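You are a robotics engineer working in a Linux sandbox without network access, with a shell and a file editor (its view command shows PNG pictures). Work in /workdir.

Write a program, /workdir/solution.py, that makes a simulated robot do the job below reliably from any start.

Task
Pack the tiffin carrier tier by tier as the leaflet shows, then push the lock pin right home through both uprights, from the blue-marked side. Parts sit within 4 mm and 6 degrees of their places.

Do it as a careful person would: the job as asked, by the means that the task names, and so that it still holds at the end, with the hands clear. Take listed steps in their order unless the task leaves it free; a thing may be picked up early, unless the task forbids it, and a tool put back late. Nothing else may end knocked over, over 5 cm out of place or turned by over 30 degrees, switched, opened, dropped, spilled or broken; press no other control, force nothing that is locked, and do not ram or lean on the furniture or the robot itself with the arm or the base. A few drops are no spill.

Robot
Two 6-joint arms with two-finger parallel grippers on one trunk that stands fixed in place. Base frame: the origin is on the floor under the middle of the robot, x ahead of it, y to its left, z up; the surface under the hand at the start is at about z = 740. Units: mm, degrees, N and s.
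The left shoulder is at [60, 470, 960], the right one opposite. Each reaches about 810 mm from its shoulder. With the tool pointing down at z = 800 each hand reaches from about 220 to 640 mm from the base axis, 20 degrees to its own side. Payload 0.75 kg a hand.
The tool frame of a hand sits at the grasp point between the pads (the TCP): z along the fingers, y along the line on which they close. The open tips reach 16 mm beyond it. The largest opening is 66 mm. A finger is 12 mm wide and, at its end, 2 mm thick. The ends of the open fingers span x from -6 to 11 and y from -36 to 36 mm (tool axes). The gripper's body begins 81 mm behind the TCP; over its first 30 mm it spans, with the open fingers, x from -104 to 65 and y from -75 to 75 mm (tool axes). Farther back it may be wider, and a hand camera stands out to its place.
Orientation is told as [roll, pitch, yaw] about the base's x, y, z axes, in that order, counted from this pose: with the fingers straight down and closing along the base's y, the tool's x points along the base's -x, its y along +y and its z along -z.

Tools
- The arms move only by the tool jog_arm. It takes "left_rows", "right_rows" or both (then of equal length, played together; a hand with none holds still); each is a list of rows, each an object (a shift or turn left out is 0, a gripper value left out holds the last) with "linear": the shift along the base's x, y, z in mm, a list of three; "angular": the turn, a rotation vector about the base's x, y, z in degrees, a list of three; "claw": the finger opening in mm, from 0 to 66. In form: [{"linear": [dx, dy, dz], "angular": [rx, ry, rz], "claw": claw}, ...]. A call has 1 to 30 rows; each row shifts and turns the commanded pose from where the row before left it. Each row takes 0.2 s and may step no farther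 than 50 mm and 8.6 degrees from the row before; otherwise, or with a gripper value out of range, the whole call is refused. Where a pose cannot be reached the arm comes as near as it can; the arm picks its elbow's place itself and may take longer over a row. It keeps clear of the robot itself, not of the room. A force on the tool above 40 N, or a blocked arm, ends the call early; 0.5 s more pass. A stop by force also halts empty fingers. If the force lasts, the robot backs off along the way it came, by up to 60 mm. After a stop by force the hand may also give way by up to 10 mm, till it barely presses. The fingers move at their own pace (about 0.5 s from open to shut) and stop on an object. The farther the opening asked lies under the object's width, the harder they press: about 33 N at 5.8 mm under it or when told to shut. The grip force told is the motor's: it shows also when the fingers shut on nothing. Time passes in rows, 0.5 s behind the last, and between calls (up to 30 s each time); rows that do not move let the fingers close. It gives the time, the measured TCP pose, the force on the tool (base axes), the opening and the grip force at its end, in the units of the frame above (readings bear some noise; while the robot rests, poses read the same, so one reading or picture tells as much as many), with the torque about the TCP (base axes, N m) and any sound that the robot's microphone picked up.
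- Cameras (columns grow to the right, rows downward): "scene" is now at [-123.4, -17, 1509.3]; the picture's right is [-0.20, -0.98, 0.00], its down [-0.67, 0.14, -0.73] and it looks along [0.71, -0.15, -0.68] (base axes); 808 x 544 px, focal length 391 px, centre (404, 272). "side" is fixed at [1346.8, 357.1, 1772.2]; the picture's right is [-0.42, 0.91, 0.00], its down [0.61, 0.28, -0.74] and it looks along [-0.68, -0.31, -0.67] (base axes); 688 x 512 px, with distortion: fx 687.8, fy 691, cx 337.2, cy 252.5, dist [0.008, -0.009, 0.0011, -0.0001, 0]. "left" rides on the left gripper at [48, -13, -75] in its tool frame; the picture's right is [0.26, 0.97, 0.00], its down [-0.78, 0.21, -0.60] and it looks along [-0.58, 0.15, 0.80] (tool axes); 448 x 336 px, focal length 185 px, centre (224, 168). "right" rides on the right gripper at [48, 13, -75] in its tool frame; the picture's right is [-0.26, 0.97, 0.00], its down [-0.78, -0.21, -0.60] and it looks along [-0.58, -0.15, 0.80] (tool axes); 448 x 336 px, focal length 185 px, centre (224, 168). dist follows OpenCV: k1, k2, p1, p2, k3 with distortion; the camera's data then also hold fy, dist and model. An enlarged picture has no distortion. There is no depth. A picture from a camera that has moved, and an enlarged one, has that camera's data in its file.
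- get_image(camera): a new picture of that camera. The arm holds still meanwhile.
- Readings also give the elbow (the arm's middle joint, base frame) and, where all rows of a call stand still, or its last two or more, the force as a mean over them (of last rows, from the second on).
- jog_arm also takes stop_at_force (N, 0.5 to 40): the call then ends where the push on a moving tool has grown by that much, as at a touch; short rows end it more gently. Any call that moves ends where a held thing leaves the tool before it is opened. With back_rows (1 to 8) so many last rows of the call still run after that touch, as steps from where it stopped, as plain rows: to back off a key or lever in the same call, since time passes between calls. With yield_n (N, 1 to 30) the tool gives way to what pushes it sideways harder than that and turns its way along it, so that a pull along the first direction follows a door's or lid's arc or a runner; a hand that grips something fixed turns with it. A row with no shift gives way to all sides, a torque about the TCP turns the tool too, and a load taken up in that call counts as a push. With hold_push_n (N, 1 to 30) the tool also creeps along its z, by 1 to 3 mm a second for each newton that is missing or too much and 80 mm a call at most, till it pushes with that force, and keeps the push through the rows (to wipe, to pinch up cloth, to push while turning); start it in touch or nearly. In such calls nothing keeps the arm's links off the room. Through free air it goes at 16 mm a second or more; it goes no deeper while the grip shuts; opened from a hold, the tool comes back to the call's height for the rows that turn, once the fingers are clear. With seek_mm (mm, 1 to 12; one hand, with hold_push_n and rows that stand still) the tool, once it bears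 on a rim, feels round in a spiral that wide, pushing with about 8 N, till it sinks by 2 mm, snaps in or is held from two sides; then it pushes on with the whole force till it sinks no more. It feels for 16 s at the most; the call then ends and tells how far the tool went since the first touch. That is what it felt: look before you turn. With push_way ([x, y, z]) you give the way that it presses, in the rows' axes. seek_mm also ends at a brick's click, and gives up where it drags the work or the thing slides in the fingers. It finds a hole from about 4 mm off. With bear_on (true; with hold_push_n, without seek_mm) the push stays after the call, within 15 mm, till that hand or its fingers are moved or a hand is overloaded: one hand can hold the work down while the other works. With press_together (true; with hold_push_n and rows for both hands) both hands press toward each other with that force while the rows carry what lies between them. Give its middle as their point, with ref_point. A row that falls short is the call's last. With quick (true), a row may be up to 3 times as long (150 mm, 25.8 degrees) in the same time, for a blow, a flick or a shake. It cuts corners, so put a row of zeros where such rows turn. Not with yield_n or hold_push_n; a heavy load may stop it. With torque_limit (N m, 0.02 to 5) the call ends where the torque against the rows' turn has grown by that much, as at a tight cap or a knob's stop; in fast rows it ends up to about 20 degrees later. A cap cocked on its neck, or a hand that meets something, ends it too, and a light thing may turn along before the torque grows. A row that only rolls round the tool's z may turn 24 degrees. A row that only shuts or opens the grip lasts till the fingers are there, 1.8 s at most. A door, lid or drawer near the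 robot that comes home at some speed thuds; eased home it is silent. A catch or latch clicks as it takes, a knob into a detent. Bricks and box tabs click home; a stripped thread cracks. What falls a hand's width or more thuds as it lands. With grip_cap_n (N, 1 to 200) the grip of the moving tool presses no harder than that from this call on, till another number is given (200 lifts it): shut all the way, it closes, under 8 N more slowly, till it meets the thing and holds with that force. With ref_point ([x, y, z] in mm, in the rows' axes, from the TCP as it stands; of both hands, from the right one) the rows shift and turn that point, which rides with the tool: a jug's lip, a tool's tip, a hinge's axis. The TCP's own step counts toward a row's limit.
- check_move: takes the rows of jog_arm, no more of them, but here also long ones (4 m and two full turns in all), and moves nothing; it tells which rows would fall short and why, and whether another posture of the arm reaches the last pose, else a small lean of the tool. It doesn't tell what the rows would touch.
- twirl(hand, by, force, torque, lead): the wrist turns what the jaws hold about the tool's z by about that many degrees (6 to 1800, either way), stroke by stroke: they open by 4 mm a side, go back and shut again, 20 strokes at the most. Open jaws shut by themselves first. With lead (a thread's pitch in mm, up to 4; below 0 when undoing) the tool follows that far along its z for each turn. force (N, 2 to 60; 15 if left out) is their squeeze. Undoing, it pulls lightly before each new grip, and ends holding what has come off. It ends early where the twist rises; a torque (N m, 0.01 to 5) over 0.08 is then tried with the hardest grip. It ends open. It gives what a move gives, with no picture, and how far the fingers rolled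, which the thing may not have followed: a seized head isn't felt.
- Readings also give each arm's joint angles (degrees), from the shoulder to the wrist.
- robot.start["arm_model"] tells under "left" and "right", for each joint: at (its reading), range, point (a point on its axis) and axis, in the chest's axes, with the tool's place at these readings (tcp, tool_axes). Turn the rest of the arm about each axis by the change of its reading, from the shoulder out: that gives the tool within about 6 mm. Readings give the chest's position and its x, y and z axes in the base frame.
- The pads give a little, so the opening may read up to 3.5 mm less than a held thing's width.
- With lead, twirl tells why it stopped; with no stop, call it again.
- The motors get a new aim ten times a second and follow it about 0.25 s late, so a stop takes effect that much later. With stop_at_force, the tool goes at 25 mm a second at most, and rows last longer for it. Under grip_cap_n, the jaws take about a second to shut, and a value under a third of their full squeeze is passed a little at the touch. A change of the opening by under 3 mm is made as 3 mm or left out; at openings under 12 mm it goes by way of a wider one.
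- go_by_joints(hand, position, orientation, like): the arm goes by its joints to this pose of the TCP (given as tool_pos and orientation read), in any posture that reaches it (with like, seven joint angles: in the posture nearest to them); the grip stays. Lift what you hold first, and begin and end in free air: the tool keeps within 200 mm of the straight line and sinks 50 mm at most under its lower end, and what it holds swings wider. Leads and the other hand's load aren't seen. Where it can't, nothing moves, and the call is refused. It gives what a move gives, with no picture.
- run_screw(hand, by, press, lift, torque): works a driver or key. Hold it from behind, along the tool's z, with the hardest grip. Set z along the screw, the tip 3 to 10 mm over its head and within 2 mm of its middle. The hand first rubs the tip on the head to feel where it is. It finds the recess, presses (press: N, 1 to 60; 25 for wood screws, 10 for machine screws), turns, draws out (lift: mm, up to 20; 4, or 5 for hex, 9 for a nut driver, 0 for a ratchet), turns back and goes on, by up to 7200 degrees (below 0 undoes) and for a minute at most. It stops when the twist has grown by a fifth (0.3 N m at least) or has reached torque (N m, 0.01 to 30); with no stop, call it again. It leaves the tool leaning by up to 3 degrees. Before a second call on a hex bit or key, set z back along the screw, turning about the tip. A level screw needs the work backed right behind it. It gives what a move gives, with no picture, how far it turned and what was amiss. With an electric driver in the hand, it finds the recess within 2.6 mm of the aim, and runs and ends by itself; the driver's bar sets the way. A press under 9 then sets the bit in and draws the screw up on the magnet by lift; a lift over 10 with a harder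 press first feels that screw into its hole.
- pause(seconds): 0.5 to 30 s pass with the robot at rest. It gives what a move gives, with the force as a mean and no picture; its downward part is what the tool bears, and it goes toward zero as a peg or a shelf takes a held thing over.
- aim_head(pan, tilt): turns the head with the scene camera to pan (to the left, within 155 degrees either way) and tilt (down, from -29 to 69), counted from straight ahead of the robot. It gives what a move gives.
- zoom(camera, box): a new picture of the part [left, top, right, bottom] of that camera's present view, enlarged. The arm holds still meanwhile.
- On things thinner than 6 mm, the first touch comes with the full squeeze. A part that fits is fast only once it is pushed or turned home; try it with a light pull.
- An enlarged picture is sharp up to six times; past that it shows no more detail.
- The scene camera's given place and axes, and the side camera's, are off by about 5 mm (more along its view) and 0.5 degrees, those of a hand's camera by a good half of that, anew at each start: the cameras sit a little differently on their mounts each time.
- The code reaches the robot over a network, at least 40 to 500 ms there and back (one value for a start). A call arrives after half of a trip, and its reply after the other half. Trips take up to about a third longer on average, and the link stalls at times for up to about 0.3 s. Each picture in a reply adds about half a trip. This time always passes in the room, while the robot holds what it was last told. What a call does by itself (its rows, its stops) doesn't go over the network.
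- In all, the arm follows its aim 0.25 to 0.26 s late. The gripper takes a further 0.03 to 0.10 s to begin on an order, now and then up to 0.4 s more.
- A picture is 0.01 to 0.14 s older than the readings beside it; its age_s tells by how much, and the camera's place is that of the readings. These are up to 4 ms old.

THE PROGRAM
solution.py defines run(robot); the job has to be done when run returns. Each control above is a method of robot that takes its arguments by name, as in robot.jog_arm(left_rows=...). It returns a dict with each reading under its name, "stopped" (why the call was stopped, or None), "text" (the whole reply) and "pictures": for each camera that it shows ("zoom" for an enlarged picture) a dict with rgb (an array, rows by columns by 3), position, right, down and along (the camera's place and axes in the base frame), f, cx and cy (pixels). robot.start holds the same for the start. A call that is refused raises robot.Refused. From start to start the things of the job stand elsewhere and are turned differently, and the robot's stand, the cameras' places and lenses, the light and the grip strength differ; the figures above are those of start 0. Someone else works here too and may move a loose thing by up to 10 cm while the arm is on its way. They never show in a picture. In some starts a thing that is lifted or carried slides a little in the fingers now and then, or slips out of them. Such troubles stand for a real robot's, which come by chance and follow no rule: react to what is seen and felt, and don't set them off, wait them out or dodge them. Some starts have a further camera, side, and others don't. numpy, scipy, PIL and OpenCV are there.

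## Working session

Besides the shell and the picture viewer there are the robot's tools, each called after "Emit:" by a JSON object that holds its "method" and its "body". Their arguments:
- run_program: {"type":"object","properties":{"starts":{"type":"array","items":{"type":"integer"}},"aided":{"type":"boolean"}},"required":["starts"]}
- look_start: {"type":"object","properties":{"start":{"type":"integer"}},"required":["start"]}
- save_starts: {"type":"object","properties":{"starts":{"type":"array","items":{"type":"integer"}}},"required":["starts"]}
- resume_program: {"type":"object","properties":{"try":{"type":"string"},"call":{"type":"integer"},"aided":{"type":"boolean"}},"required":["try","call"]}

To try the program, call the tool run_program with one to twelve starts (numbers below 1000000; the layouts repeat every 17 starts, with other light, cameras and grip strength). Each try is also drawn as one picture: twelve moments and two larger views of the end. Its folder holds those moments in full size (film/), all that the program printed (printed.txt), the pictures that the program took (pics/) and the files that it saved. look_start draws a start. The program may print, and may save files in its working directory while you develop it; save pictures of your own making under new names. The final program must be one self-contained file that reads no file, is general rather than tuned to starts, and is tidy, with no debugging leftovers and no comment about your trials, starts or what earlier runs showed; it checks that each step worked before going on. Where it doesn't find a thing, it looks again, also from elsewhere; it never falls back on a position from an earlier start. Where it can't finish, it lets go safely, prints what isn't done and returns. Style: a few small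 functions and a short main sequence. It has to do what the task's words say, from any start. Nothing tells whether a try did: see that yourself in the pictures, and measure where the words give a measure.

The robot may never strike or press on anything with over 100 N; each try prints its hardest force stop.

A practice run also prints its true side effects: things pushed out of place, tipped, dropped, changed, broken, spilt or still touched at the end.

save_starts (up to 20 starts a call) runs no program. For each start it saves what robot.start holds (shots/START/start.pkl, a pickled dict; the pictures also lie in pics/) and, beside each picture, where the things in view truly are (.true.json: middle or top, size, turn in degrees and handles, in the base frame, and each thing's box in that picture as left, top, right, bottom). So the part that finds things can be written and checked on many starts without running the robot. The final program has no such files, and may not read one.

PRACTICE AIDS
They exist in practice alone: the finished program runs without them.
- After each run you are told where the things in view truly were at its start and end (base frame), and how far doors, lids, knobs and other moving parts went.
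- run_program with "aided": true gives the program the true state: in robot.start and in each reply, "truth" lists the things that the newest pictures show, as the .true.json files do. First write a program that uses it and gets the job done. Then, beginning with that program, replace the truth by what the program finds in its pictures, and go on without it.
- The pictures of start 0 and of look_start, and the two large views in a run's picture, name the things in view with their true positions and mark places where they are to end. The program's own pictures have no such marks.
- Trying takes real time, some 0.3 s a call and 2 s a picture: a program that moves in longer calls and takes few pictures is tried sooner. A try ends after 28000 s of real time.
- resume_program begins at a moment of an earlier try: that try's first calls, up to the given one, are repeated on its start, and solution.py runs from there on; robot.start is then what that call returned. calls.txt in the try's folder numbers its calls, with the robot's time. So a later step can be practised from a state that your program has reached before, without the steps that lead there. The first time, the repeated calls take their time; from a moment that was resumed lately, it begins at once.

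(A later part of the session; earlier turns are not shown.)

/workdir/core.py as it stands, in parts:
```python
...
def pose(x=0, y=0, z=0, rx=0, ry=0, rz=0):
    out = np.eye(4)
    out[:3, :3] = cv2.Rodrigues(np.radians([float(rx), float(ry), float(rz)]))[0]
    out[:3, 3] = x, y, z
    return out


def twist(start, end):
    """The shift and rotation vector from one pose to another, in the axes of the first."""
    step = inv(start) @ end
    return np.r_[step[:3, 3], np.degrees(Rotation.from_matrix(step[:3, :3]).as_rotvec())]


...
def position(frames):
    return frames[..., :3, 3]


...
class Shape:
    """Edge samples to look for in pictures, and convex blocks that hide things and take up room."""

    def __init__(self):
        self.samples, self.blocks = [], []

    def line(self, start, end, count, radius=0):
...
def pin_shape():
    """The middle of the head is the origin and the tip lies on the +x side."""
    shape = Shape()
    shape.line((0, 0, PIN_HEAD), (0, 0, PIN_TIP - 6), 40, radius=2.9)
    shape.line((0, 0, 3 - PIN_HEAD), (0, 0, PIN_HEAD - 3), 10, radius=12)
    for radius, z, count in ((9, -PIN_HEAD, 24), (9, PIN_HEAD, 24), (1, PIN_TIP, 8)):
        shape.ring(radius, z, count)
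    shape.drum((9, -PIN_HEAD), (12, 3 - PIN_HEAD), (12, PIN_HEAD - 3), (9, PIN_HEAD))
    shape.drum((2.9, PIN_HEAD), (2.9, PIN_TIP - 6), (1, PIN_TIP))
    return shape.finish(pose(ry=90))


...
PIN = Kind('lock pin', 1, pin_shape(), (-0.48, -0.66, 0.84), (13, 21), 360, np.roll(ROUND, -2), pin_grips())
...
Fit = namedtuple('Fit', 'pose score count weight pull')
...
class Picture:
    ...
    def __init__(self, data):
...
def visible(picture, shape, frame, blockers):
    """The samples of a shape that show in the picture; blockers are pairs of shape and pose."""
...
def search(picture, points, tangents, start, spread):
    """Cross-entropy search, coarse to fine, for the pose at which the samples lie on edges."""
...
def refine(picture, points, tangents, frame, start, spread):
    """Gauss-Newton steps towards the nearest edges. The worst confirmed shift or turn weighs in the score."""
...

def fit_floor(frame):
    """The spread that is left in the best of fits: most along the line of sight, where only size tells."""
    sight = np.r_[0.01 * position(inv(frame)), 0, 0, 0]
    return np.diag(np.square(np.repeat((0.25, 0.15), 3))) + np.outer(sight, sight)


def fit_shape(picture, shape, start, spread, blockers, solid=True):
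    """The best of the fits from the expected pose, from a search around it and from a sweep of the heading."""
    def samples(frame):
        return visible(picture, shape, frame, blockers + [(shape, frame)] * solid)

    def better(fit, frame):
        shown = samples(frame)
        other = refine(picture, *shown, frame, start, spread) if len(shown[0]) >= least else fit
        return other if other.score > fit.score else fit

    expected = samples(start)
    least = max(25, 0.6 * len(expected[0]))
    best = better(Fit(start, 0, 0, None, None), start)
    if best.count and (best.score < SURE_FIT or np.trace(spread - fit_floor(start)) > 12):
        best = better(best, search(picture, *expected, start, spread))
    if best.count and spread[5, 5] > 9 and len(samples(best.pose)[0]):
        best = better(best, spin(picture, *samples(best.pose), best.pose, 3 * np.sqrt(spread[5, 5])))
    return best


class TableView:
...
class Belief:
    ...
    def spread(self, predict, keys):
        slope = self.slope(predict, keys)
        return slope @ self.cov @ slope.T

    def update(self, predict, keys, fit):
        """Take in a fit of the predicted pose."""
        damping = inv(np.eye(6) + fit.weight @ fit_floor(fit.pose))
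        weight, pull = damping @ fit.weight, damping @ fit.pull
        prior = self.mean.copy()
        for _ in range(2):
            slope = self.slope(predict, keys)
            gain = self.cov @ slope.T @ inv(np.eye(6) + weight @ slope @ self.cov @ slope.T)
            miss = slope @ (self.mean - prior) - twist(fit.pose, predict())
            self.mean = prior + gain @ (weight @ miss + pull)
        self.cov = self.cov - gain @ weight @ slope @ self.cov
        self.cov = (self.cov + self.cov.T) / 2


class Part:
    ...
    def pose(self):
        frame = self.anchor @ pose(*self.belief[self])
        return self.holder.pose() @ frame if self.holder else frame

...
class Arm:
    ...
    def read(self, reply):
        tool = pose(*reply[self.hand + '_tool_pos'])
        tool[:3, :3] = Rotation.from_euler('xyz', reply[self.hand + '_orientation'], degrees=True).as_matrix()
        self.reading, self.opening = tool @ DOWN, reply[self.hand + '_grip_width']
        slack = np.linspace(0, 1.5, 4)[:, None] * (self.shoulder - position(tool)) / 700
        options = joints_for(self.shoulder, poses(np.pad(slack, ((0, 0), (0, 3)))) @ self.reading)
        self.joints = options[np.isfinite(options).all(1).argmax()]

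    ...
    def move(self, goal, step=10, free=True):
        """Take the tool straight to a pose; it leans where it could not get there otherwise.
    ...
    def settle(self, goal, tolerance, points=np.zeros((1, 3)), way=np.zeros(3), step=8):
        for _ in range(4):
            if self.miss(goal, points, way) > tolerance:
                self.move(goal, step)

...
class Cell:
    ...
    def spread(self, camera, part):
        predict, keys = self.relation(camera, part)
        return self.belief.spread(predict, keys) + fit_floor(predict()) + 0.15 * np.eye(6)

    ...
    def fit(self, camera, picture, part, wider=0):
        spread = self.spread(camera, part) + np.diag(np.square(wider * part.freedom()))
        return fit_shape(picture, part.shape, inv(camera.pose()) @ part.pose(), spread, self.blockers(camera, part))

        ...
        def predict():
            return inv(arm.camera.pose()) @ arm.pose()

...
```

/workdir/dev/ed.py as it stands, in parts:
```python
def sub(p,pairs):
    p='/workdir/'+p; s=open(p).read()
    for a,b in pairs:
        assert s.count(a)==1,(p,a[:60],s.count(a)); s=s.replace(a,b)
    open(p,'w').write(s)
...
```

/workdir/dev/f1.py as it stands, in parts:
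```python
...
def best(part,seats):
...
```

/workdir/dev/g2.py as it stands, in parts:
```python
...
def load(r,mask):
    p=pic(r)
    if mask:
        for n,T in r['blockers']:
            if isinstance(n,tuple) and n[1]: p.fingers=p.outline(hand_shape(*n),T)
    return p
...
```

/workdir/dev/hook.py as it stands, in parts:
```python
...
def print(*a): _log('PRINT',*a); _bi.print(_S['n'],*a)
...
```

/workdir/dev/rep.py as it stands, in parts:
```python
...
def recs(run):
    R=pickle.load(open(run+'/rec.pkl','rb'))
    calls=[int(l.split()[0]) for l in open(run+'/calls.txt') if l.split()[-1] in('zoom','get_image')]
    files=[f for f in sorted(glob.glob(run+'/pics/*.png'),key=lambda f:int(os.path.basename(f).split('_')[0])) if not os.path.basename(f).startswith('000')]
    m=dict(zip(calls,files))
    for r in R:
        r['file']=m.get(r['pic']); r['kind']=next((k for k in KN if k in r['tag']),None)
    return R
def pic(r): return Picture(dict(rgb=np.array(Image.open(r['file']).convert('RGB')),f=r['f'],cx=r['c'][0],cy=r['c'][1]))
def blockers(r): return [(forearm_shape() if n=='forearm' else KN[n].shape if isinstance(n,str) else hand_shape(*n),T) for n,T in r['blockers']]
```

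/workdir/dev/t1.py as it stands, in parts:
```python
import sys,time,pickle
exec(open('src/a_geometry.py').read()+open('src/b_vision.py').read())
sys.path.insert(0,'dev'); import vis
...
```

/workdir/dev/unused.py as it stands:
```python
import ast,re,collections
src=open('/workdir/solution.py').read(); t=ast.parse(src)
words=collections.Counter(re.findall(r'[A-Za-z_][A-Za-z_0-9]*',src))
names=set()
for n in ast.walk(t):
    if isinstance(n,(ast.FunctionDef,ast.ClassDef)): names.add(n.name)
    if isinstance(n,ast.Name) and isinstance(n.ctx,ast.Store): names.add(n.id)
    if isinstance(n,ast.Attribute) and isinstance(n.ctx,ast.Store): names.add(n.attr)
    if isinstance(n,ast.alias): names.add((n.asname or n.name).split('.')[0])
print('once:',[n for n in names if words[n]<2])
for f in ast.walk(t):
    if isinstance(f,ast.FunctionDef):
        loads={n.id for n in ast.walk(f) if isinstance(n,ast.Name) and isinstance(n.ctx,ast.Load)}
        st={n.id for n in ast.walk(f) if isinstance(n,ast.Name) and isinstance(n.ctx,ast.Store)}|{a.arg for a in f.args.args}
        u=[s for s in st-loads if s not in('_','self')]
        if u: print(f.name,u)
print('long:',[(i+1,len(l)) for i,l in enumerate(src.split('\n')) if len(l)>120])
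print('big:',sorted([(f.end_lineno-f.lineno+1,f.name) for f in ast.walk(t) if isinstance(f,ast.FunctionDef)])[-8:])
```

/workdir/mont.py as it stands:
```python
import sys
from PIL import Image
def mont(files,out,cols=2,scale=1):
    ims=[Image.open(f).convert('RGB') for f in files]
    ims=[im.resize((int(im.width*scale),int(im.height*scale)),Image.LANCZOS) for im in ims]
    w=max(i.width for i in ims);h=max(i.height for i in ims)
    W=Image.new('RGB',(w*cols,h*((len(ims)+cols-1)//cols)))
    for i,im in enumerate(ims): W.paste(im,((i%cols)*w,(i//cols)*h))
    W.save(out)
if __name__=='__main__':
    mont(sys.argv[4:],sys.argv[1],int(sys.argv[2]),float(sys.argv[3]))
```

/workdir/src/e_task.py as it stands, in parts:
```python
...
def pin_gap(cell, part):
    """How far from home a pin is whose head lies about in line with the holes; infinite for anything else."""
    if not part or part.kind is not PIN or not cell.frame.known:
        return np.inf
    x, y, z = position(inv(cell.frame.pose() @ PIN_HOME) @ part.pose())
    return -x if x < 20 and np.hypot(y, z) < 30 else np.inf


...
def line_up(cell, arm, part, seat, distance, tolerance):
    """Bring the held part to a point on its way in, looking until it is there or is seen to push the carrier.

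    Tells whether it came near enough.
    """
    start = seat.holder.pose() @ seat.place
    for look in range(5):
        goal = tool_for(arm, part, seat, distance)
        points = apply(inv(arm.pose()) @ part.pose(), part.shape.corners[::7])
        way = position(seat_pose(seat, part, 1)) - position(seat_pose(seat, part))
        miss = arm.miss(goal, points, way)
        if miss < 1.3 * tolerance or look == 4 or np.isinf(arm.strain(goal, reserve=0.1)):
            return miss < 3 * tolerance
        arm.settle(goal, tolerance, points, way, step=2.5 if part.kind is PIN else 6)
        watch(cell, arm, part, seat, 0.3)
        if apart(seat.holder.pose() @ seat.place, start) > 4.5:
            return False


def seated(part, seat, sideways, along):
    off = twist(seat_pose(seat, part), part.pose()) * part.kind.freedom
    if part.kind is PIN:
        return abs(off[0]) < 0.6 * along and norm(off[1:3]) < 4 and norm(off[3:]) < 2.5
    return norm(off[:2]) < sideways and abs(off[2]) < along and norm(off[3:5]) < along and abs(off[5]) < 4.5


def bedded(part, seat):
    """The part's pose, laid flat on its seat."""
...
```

```bash
cd /workdir && for s in 153 160; do echo == $s; tail -n 70 runs/045_start$s/calls.txt | awk '{printf "%s:%s ", $1, substr($4,1,1)}'; echo; done; python3 - <<'EOF'
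import glob
f=sorted(glob.glob('/workdir/runs/045_start152/pics/*.png')+glob.glob('/workdir/runs/045_start152/pics/*.jpg')); print(len(f),f[-3:])
EOF
```

```text
== 153
608:z 609:j 610:z 611:z 612:z 613:j 614:j 615:j 616:j 617:z 618:z 619:j 620:j 621:j 622:z 623:z 624:j 625:j 626:j 627:z 628:z 629:j 630:j 631:j 632:j 633:z 634:z 635:z 636:j 637:j 638:z 639:g 640:j 641:z 642:z 643:z 644:j 645:j 646:j 647:j 648:z 649:z 650:j 651:z 652:z 653:j 654:j 655:z 656:z 657:j 658:z 659:z 660:j 661:j 662:j 663:z 664:z 665:j 666:z 667:z 668:j 669:z 670:z 671:j 672:j 673:z 674:z 675:j 676:j 677:z 
== 160
666:j 667:j 668:z 669:j 670:z 671:j 672:j 673:j 674:j 675:z 676:j 677:z 678:z 679:z 680:j 681:j 682:j 683:j 684:j 685:z 686:z 687:j 688:z 689:z 690:z 691:j 692:j 693:z 694:g 695:j 696:z 697:z 698:z 699:j 700:j 701:j 702:j 703:j 704:z 705:z 706:j 707:j 708:z 709:z 710:j 711:j 712:z 713:z 714:j 715:z 716:z 717:j 718:j 719:j 720:j 721:z 722:z 723:j 724:z 725:z 726:j 727:z 728:z 729:j 730:j 731:z 732:z 733:j 734:j 735:z 
414 ['/workdir/runs/045_start152/pics/831_zoom.png', '/workdir/runs/045_start152/pics/832_zoom.png', '/workdir/runs/045_start152/pics/835_zoom.png']
```

```bash
cd /workdir && python3 - <<'EOF'
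import glob,json,numpy as np
for s in (152,153,160):
    f=sorted(glob.glob('runs/045_start%d/pics/*_zoom.png'%s))[-44:]
    out=[]
    for p in f:
        j=json.load(open(p[:-4]+'.json'))
        out.append('%s:%s'%(p.split('/')[-1][:3],'H' if j['position'][2]>1400 else np.round(j['position']).astype(int).tolist()))
    print(s,' '.join(out))
EOF
```

```text
152 746:[297, -500, 918] 748:[296, -500, 883] 750:[297, -501, 848] 753:[295, -501, 872] 755:[292, -376, 1021] 756:[292, -376, 1021] 757:H 762:[291, -360, 991] 763:H 768:[292, -348, 990] 769:H 770:[292, -348, 991] 773:H 776:[294, -364, 1019] 777:[294, -364, 1020] 778:H 784:[296, -355, 991] 785:H 788:[296, -353, 990] 789:H 794:[295, -339, 990] 795:H 796:[294, -339, 990] 799:H 802:[300, -362, 1021] 803:[300, -362, 1021] 804:H 808:[300, -349, 990] 809:H 811:[300, -336, 990] 812:H 814:[299, -290, 990] 815:H 818:[299, -241, 989] 819:H 821:[297, -212, 990] 822:H 824:[298, -200, 991] 825:H 827:[298, -190, 990] 828:H 831:[296, -186, 1036] 832:H 835:H
153 641:H 643:[286, 10, 963] 644:H 646:[285, 11, 941] 647:H 650:[285, 11, 987] 651:H 656:[357, -503, 918] 659:[354, -502, 884] 661:[352, -501, 849] 664:[355, -500, 875] 667:[269, -343, 1026] 668:[269, -343, 1026] 669:H 674:[270, -324, 993] 675:H 679:[272, -325, 994] 680:H 684:[271, -324, 994] 685:H 690:[273, -325, 993] 691:H 692:[273, -325, 993] 695:H 698:[268, -343, 1024] 699:[268, -343, 1024] 700:H 705:[272, -325, 993] 706:H 708:[275, -312, 994] 709:H 712:[288, -267, 993] 713:H 715:[302, -219, 993] 716:H 720:[310, -193, 994] 721:H 723:[313, -182, 992] 724:H 726:[316, -172, 992] 727:H 730:[316, -172, 1036] 731:H 735:H
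160 701:H 703:[296, -25, 999] 704:H 706:[299, -25, 972] 707:H 709:[300, -25, 952] 710:H 712:[299, -25, 952] 713:H 716:[299, -25, 995] 717:H 722:[359, -448, 918] 725:[354, -445, 884] 727:[354, -446, 849] 732:[355, -443, 876] 735:[184, -341, 1014] 736:[184, -341, 1013] 737:H 743:[197, -325, 989] 744:H 746:[204, -314, 989] 747:H 748:[204, -314, 989] 751:H 754:[193, -334, 1020] 755:[193, -334, 1020] 756:H 762:[203, -316, 990] 763:H 766:[210, -304, 990] 767:H 770:[232, -264, 989] 771:H 773:[258, -217, 990] 774:H 779:[270, -196, 990] 780:H 782:[276, -186, 989] 783:H 785:[281, -175, 989] 786:H 789:[280, -169, 1034] 790:H 794:H
```

```bash
cd /workdir && python3 mont.py /tmp/m.png 4 0.85 runs/045_start152/pics/{762,768,788,794}_zoom.png runs/045_start153/pics/{674,679,684,690}_zoom.png runs/045_start160/pics/{743,746,762,766}_zoom.png
```

```text
(no output)
```

View /tmp/m.png

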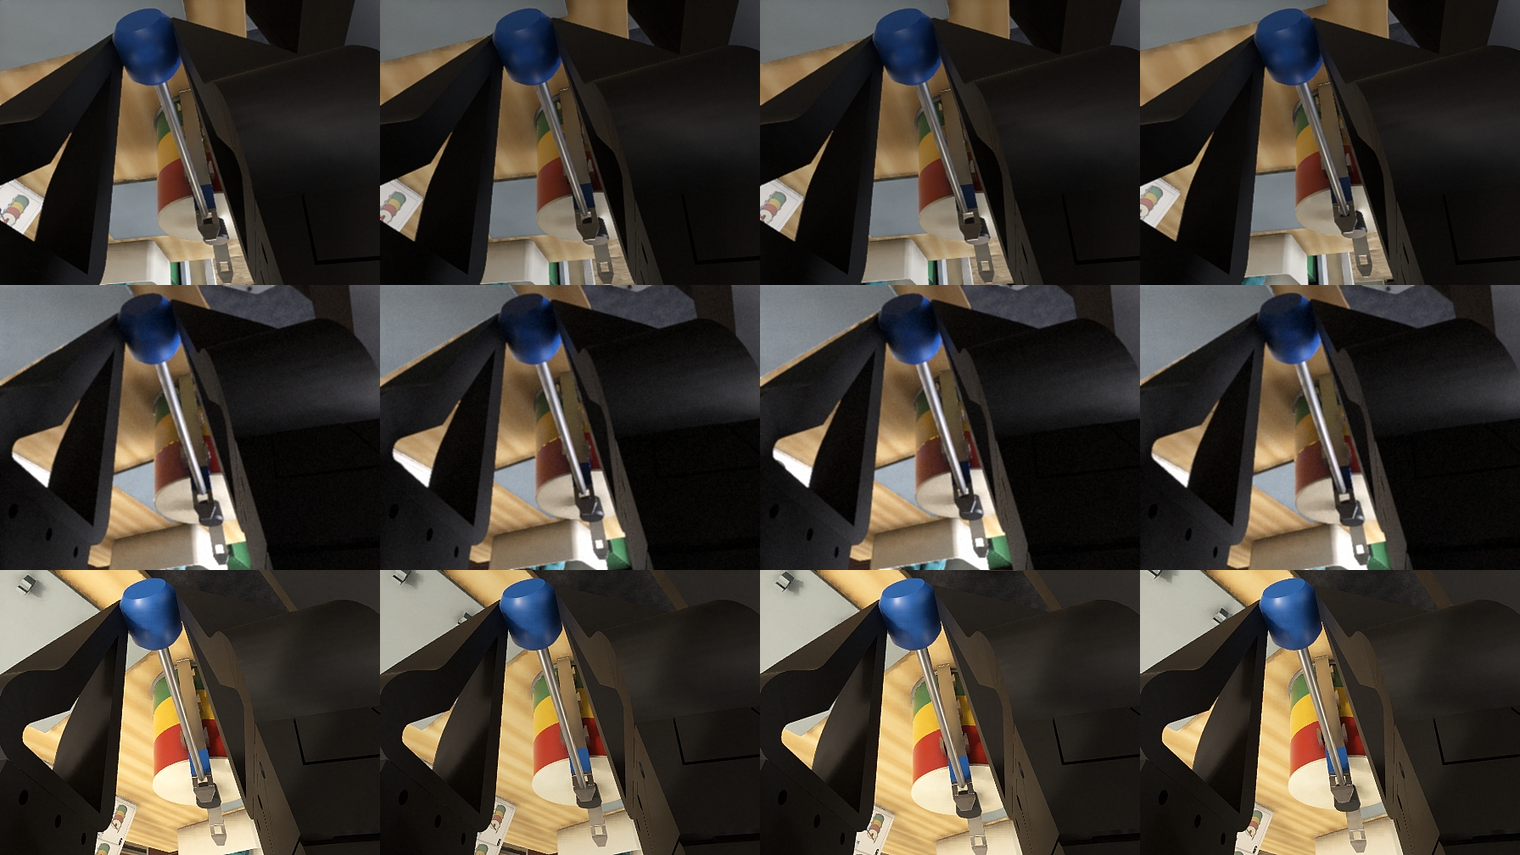

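```bash
cd /workdir && cat > dev/pin.py <<'EOF'
import glob,re,sys,numpy as np
def vec(s): return np.array(s.split(),float)
rows=[]
for d in sorted(sum([glob.glob('runs/%s_start*'%a) for a in sys.argv[1:]],[])):
    try: L=open(d+'/log.txt').read().split('\n')
    except Exception: continue
    last={}
    for i,l in enumerate(L):
        m=re.search(r'(\w+)/(frame|lock pin) True sc (\S+).* d \[(.*?)\] err \[(.*?)\] h(\S+) l(\S+)/(\d+)',l)
        if m: last[m.group(1)=='scene',m.group(2)]=(vec(m.group(4)),vec(m.group(5)),float(m.group(7)),int(m.group(8)),float(m.group(3)))
        if 'LINE_UP lock pin 147' in l:
            p,f,h=last[True,'lock pin'],last[True,'frame'],last[False,'lock pin']
            nxt=next(x for x in L[i+1:] if 'LINE_UP' in x or 'PRINT' in x)
            mv=[x for x in L[i+1:i+4] if ' move' in x]; miss=max([np.linalg.norm(vec(re.search(r'miss \[(.*?)\]',x).group(1))) for x in mv] or [0])
            rows.append((round(p[1][2]-f[1][2],1),d[5:],'tilt',p[3],'est',p[2],'head d',p[0][[2,4]].tolist(),'hand d',h[0][[2,4]].tolist(),'sc',p[4],h[4],'miss %.1f'%miss,'FAIL'*('PRINT' in nxt)))
rows.sort(reverse=True)
z=np.array([r[0] for r in rows]); print(len(rows),'mean %.2f sd %.2f'%(z.mean(),z.std()), 'tilts',np.unique([r[3] for r in rows],return_counts=True))
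for r in rows:
    if r[-1] or abs(r[0])>1.0 or float(r[-2][5:])>4: print(*r)
EOF
python3 dev/pin.py 03[1-4] 04[0-4]
```

```text
68 mean -0.65 sd 0.74 tilts (array([90, 91, 92, 99]), array([48, 17,  1,  2]))
1.5 031_start72 tilt 99 est 8.9 head d [1.8, 0.4] hand d [-0.6, -0.5] sc 0.84 0.78 miss 0.8 
1.4 040_start119 tilt 92 est 0.4 head d [1.3, 1.0] hand d [-0.4, -0.2] sc 0.84 0.81 miss 8.9 FAIL
0.7 032_start88 tilt 91 est 0.1 head d [0.5, 0.7] hand d [-0.5, -0.6] sc 0.8 0.86 miss 8.5 FAIL
0.4 031_start75 tilt 91 est 0.2 head d [1.6, 0.1] hand d [-0.2, -0.2] sc 0.67 0.85 miss 6.8 
-0.3 031_start72 tilt 99 est 9.3 head d [0.6, 0.3] hand d [-0.5, 0.0] sc 0.85 0.86 miss 3.7 FAIL
-0.7 031_start74 tilt 90 est 0.2 head d [0.0, 0.3] hand d [-0.2, -0.3] sc 0.85 0.78 miss 6.5 FAIL
-1.1 044_start137 tilt 90 est 0.2 head d [0.7, 0.2] hand d [-0.1, -0.3] sc 0.85 0.82 miss 1.0 
-1.1 043_start132 tilt 90 est 0.2 head d [1.0, 0.4] hand d [-0.2, -0.2] sc 0.81 0.87 miss 0.9 
-1.2 040_start118 tilt 90 est 0.4 head d [0.4, 0.3] hand d [-0.0, -0.1] sc 0.89 0.83 miss 2.2 
-1.2 031_start70 tilt 90 est 0.1 head d [-0.4, 0.2] hand d [-0.2, -0.1] sc 0.79 0.84 miss 1.4 
-1.3 044_start144 tilt 90 est 0.2 head d [2.2, 0.3] hand d [-0.2, 0.0] sc 0.78 0.87 miss 1.3 
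-1.3 031_start71 tilt 90 est 0.1 head d [-0.6, 0.2] hand d [-0.4, -0.4] sc 0.78 0.81 miss 0.8 
-1.4 040_start113 tilt 90 est 0.1 head d [1.6, 0.2] hand d [-0.2, -0.0] sc 0.84 0.88 miss 0.6 
-1.5 043_start131 tilt 91 est 0.2 head d [-1.5, 0.1] hand d [-0.0, 0.1] sc 0.72 0.92 miss 0.2 
-1.5 040_start117 tilt 90 est 0.1 head d [1.3, 0.3] hand d [-0.5, -0.2] sc 0.88 0.81 miss 0.8 
-1.5 040_start115 tilt 90 est 0.2 head d [1.6, 0.2] hand d [-0.0, 0.1] sc 0.87 0.86 miss 1.2 
-1.8 031_start74 tilt 90 est 0.3 head d [0.2, 0.1] hand d [-0.1, -0.0] sc 0.77 0.72 miss 2.8 FAIL
-1.9 043_start150 tilt 90 est 0.3 head d [0.4, 0.4] hand d [-0.1, -0.4] sc 0.83 0.79 miss 0.6 
-2.2 031_start74 tilt 91 est 0.3 head d [0.2, -0.0] hand d [0.0, 0.1] sc 0.87 0.85 miss 0.7 
-2.5 031_start74 tilt 91 est 0.3 head d [-0.2, 0.1] hand d [-0.1, 0.2] sc 0.92 0.85 miss 4.4 FAIL
-2.8 032_start80 tilt 91 est 0.3 head d [-2.9, 0.1] hand d [0.0, 0.2] sc 0.78 0.83 miss 1.0 
```

```bash
cd /workdir && cat dev/rep.py; python3 - <<'EOF'
import pickle
R=pickle.load(open('/workdir/runs/040_start119/rec.pkl','rb'))
r=[x for x in R if x['pic']==559][-1]
print({k:(v if k in('pic','tag','ok','kind','score','f','c') else type(v)) for k,v in r.items()}); print(r['truth']['lock pin'])
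EOF
```

```text
import sys,pickle,glob,json,os; sys.path.insert(0,'/workdir')
from core import *
import core
from PIL import Image
np.set_printoptions(precision=1,suppress=True,linewidth=200)
KN={k.name:k for k in KINDS}
def recs(run):
    R=pickle.load(open(run+'/rec.pkl','rb'))
    calls=[int(l.split()[0]) for l in open(run+'/calls.txt') if l.split()[-1] in('zoom','get_image')]
    files=[f for f in sorted(glob.glob(run+'/pics/*.png'),key=lambda f:int(os.path.basename(f).split('_')[0])) if not os.path.basename(f).startswith('000')]
    m=dict(zip(calls,files))
    for r in R:
        r['file']=m.get(r['pic']); r['kind']=next((k for k in KN if k in r['tag']),None)
    return R
def pic(r): return Picture(dict(rgb=np.array(Image.open(r['file']).convert('RGB')),f=r['f'],cx=r['c'][0],cy=r['c'][1]))
def blockers(r): return [(forearm_shape() if n=='forearm' else KN[n].shape if isinstance(n,str) else hand_shape(*n),T) for n,T in r['blockers']]
{'pic': 559, 'tag': 'scene/lock pin', 'ok': True, 'kind': 'lock pin', 'start': <class 'numpy.ndarray'>, 'spread': <class 'numpy.ndarray'>, 'pose': <class 'numpy.ndarray'>, 'score': np.float64(0.8441029543797092), 'blockers': <class 'list'>, 'truth': <class 'dict'>, 'cam': <class 'numpy.ndarray'>, 'f': 1731.2, 'c': array([107. , 139.1])}
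[{'name': 'lock pin', 'centre': [358.0, -209.0, 902.0], 'size': [24.0, 24.0, 182.0], 'yaw': 38.0, 'tilt': 92, 'foot_top_z': [887.0, 918.0]}]
```

```bash
cd /workdir && cat > dev/pin2.py <<'EOF'
import sys; sys.path.insert(0,'/workdir/dev')
from rep import *
out=[]
for d in sorted(sum([glob.glob('runs/%s_start*'%a) for a in ('03[1-4]','04[0-4]')],[])):
    if not os.path.exists(d+'/rec.pkl'): continue
    L=open(d+'/log.txt').read().split('\n'); ns=[int(l.split()[0]) for l in L if 'LINE_UP lock pin 147' in l]
    if not ns: continue
    R=recs(d)
    for n in ns:
        h=[r for r in R if r['pic']==n-1 and r['tag'].endswith('/lock pin')]; s=[r for r in R if r['pic']==n and r['tag']=='scene/lock pin']; f=[r for r in R if r['pic']==n and r['tag']=='scene/frame']
        if not(h and s and f and s[0]['truth'].get('lock pin')): continue
        fits=[]
        for r in (h[0],s[0]):
            p=pic(r); pts=visible(p,PIN.shape,r['pose'],blockers(r)+[(PIN.shape,r['pose'])])
            ft=refine(p,*pts,r['pose'],r['pose'],np.diag(np.square([3,3,3,.05,3,3]))); fits.append((r['cam'],ft.pose,ft.weight,ft.pull))
        t=s[0]['truth']['lock pin'][0]; fz=(f[0]['cam']@f[0]['pose'])[2,3]-740
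        out.append((d[5:],fits,t,fz,s[0]['cam']@s[0]['start']))
pickle.dump(out,open('/tmp/pin.pkl','wb')); print(len(out))
EOF
python3 dev/pin2.py && cat > dev/pin3.py <<'EOF'
import sys; sys.path.insert(0,'/workdir/dev')
from rep import *
D=pickle.load(open('/tmp/pin.pkl','rb'))
def combine(fits,T,sway,use=(0,1)):
    A=np.diag(1/np.square([20,20,20,.05,20,20])); b=np.zeros(6)
    for i in use:
        cam,P,W,g=fits[i]; e=position(inv(P)); ax=np.cross((1,0,0),e); ax=np.r_[0,0,0,sway*ax/norm(ax)]
        damp=inv(np.eye(6)+W@(fit_floor(P)+np.outer(ax,ax))); W,g=damp@W,damp@g
        A=A+W; b=b+g-W@twist(cam@P,T)
    return T@pose(*solve(A,b))
for name,sway,use in (('hand',0,(0,)),('head',0,(1,)),('both',0,(0,1)),('both',.5,(0,1)),('both',1,(0,1)),('both',2,(0,1)),('both',5,(0,1))):
    E=[]
    for run,fits,t,fz,T in D:
        P=combine(fits,T,sway,use); tilt=90+np.degrees(np.arcsin(-P[2,0]))
        E.append((tilt-t['tilt'],(P@[78,0,0,1])[2]-t['centre'][2],P[2,3]-740-164.2))
    E=np.array(E); print(name,sway,'tilt err mean %.2f sd %.2f max %.1f | z err mean %.2f sd %.2f max %.1f'%(E[:,0].mean(),E[:,0].std(),abs(E[:,0]).max(),E[:,1].mean(),E[:,1].std(),abs(E[:,1]).max()))
EOF
python3 dev/pin3.py
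```

```text
68
hand 0 tilt err mean -0.57 sd 0.51 max 2.4 | z err mean -0.07 sd 0.72 max 2.5
head 0 tilt err mean 2.47 sd 3.05 max 14.9 | z err mean -5.11 sd 8.83 max 46.9
both 0 tilt err mean -0.31 sd 0.45 max 1.6 | z err mean -0.10 sd 0.67 max 2.6
both 0.5 tilt err mean -0.06 sd 0.41 max 1.3 | z err mean -0.42 sd 0.62 max 2.7
both 1 tilt err mean 0.10 sd 0.41 max 1.2 | z err mean -0.62 sd 0.61 max 2.8
both 2 tilt err mean 0.17 sd 0.41 max 1.1 | z err mean -0.70 sd 0.62 max 2.9
both 5 tilt err mean 0.19 sd 0.41 max 1.0 | z err mean -0.72 sd 0.63 max 2.9
```

```bash
cd /workdir && python3 - <<'EOF'
import glob,re,numpy as np
vec=lambda s:np.array(s.split(),float)
res={}
for d in sorted(glob.glob('runs/03[1-4]_start*')+glob.glob('runs/04[0-4]_start*')):
    try: L=open(d+'/log.txt').read().split('\n')
    except Exception: continue
    hd=None
    for i,l in enumerate(L):
        m=re.search(r"PLAN.*'lock pin'.*'(-?\d+)', 'in'",l)
        if m: hd=np.radians(float(m.group(1)))
        m=re.search(r'LINE_UP lock pin (\d+)',l)
        if m and ' move' in L[i+1]:
            v=vec(re.search(r'miss \[(.*?)\]',L[i+1]).group(1)); lag=-(v[0]*np.cos(hd)+v[1]*np.sin(hd))
            nxt=next(x for x in L[i+1:] if 'LINE_UP' in x or 'PRINT' in x or 'seated' in x)
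            res.setdefault(int(m.group(1)),[]).append((round(lag,1),d[5:].replace('_start','/')+'F'*('PRINT' in nxt)))
for k in sorted(res,reverse=True):
    r=sorted(res[k],reverse=True); print(k,len(r),'median',np.median([x[0] for x in r]),' '.join('%s:%s'%x for x in r[:8]))
EOF
```

```text
160 68 median -0.25 2.9:044/145 2.8:044/146 2.3:040/114 2.1:043/131 1.8:034/111 1.6:032/86 1.4:043/125 1.3:032/88
147 68 median 0.3 8.4:040/119F 8.4:032/88F 6.1:031/75 5.4:031/74F 4.1:031/74F 3.3:031/72F 2.6:031/74F 1.8:040/118
100 62 median 0.05 1.8:040/122 1.5:032/86 1.4:043/135 1.4:031/77 1.3:043/127 1.2:040/113 1.1:043/128 1.0:044/138
50 62 median 0.4 2.0:043/124 1.9:043/131 1.7:044/146 1.7:044/141 1.7:040/120 1.6:044/139 1.5:043/126 1.3:040/114
22 62 median 0.2 1.5:043/150 1.4:040/123 1.2:043/124 1.0:044/141 1.0:032/82 0.9:040/117 0.9:040/115 0.9:034/111
10 48 median 0.2 2.0:043/126 1.8:043/150 1.7:032/84 1.2:032/79 1.0:043/132 0.9:044/147 0.9:043/129 0.9:043/128
9 61 median 3.2 4.3:031/73 4.0:032/84 3.9:040/120 3.8:043/135 3.8:043/128 3.8:040/112 3.8:032/82 3.7:044/145
```

```bash
cd /workdir && cat > /tmp/e3.py <<'EOF'
import sys; sys.path.insert(0,'dev')
from ed import sub
sub('src/a_geometry.py',[
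('''    def __init__(self):
        self.samples, self.blocks = [], []
''','''    def __init__(self, rod_axis=(0, 0, 0)):
        self.samples, self.blocks, self.rod_axis = [], [], rod_axis
'''),
('''    """The middle of the head is the origin and the tip lies on the +x side."""
    shape = Shape()
''','''    """The middle of the head is the origin and the tip lies on the +x side."""
    shape = Shape(rod_axis=(1, 0, 0))
''')])
sub('src/b_vision.py',[
('''def fit_floor(frame):
    """The spread that is left in the best of fits: most along the line of sight, where only size tells."""
    sight = np.r_[0.01 * position(inv(frame)), 0, 0, 0]
    return np.diag(np.square(np.repeat((0.25, 0.15), 3))) + np.outer(sight, sight)
''','''def fit_floor(shape, frame):
    """The spread left in the best of fits: most where only size tells, in depth and in a rod's tilt towards the eye."""
    eye = position(inv(frame))
    depth, tilt = np.r_[0.01 * eye, 0, 0, 0], np.r_[0, 0, 0, np.cross(shape.rod_axis, eye) / norm(eye)]
    return np.diag(np.square(np.repeat((0.25, 0.15), 3))) + np.outer(depth, depth) + np.outer(tilt, tilt)
'''),
('Fit(start, 0, 0, None, None)','Fit(start, 0, 0, np.zeros((6, 6)), np.zeros(6))'),
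('spread - fit_floor(start)','spread - fit_floor(shape, start)'),
('''3 * np.sqrt(spread[5, 5])))
    return best
''','''3 * np.sqrt(spread[5, 5])))
    damping = inv(np.eye(6) + best.weight @ fit_floor(shape, best.pose))
    return best._replace(weight=damping @ best.weight, pull=damping @ best.pull)
'''),
('''        damping = inv(np.eye(6) + fit.weight @ fit_floor(fit.pose))
        weight, pull = damping @ fit.weight, damping @ fit.pull
        prior = self.mean.copy()
''','''        weight, prior = fit.weight, self.mean.copy()
'''),
('(weight @ miss + pull)','(weight @ miss + fit.pull)'),
])
sub('src/d_cell.py',[('fit_floor(predict())','fit_floor(part.shape, predict())')])
sub('src/e_task.py',[
('''    Tells whether it came near enough.
    """
    start = seat.holder.pose() @ seat.place''','''    Tells whether it came near enough. A pin that is held back has missed a hole and is not pushed on.
    """
    start = seat.holder.pose() @ seat.place'''),
('''        arm.settle(goal, tolerance, points, way, step=2.5 if part.kind is PIN else 6)
''','''        if part.kind is PIN:
            arm.move(goal, step=2.5)
            if pin_gap(cell, part) > distance + 4.5:
                return False
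        arm.settle(goal, tolerance, points, way, step=2.5 if part.kind is PIN else 6)
''')])
EOF
python3 /tmp/e3.py && ./build.sh final && python3 dev/unused.py && ./build.sh && grep -n "fit_floor" core.py
```

```text
1827 core.py
once: ['run', '__getitem__']
long: []
big: [(19, 'packing_plan'), (19, 'tier_shape'), (20, 'find'), (20, 'step'), (21, 'frame_plan'), (21, 'line_up'), (21, 'pick'), (22, 'sweep')]
1827 core.py
547:def fit_floor(shape, frame):
567:    if best.count and (best.score < SURE_FIT or np.trace(spread - fit_floor(shape, start)) > 12):
571:    damping = inv(np.eye(6) + best.weight @ fit_floor(shape, best.pose))
1009:        return self.belief.spread(predict, keys) + fit_floor(part.shape, predict()) + 0.15 * np.eye(6)
```

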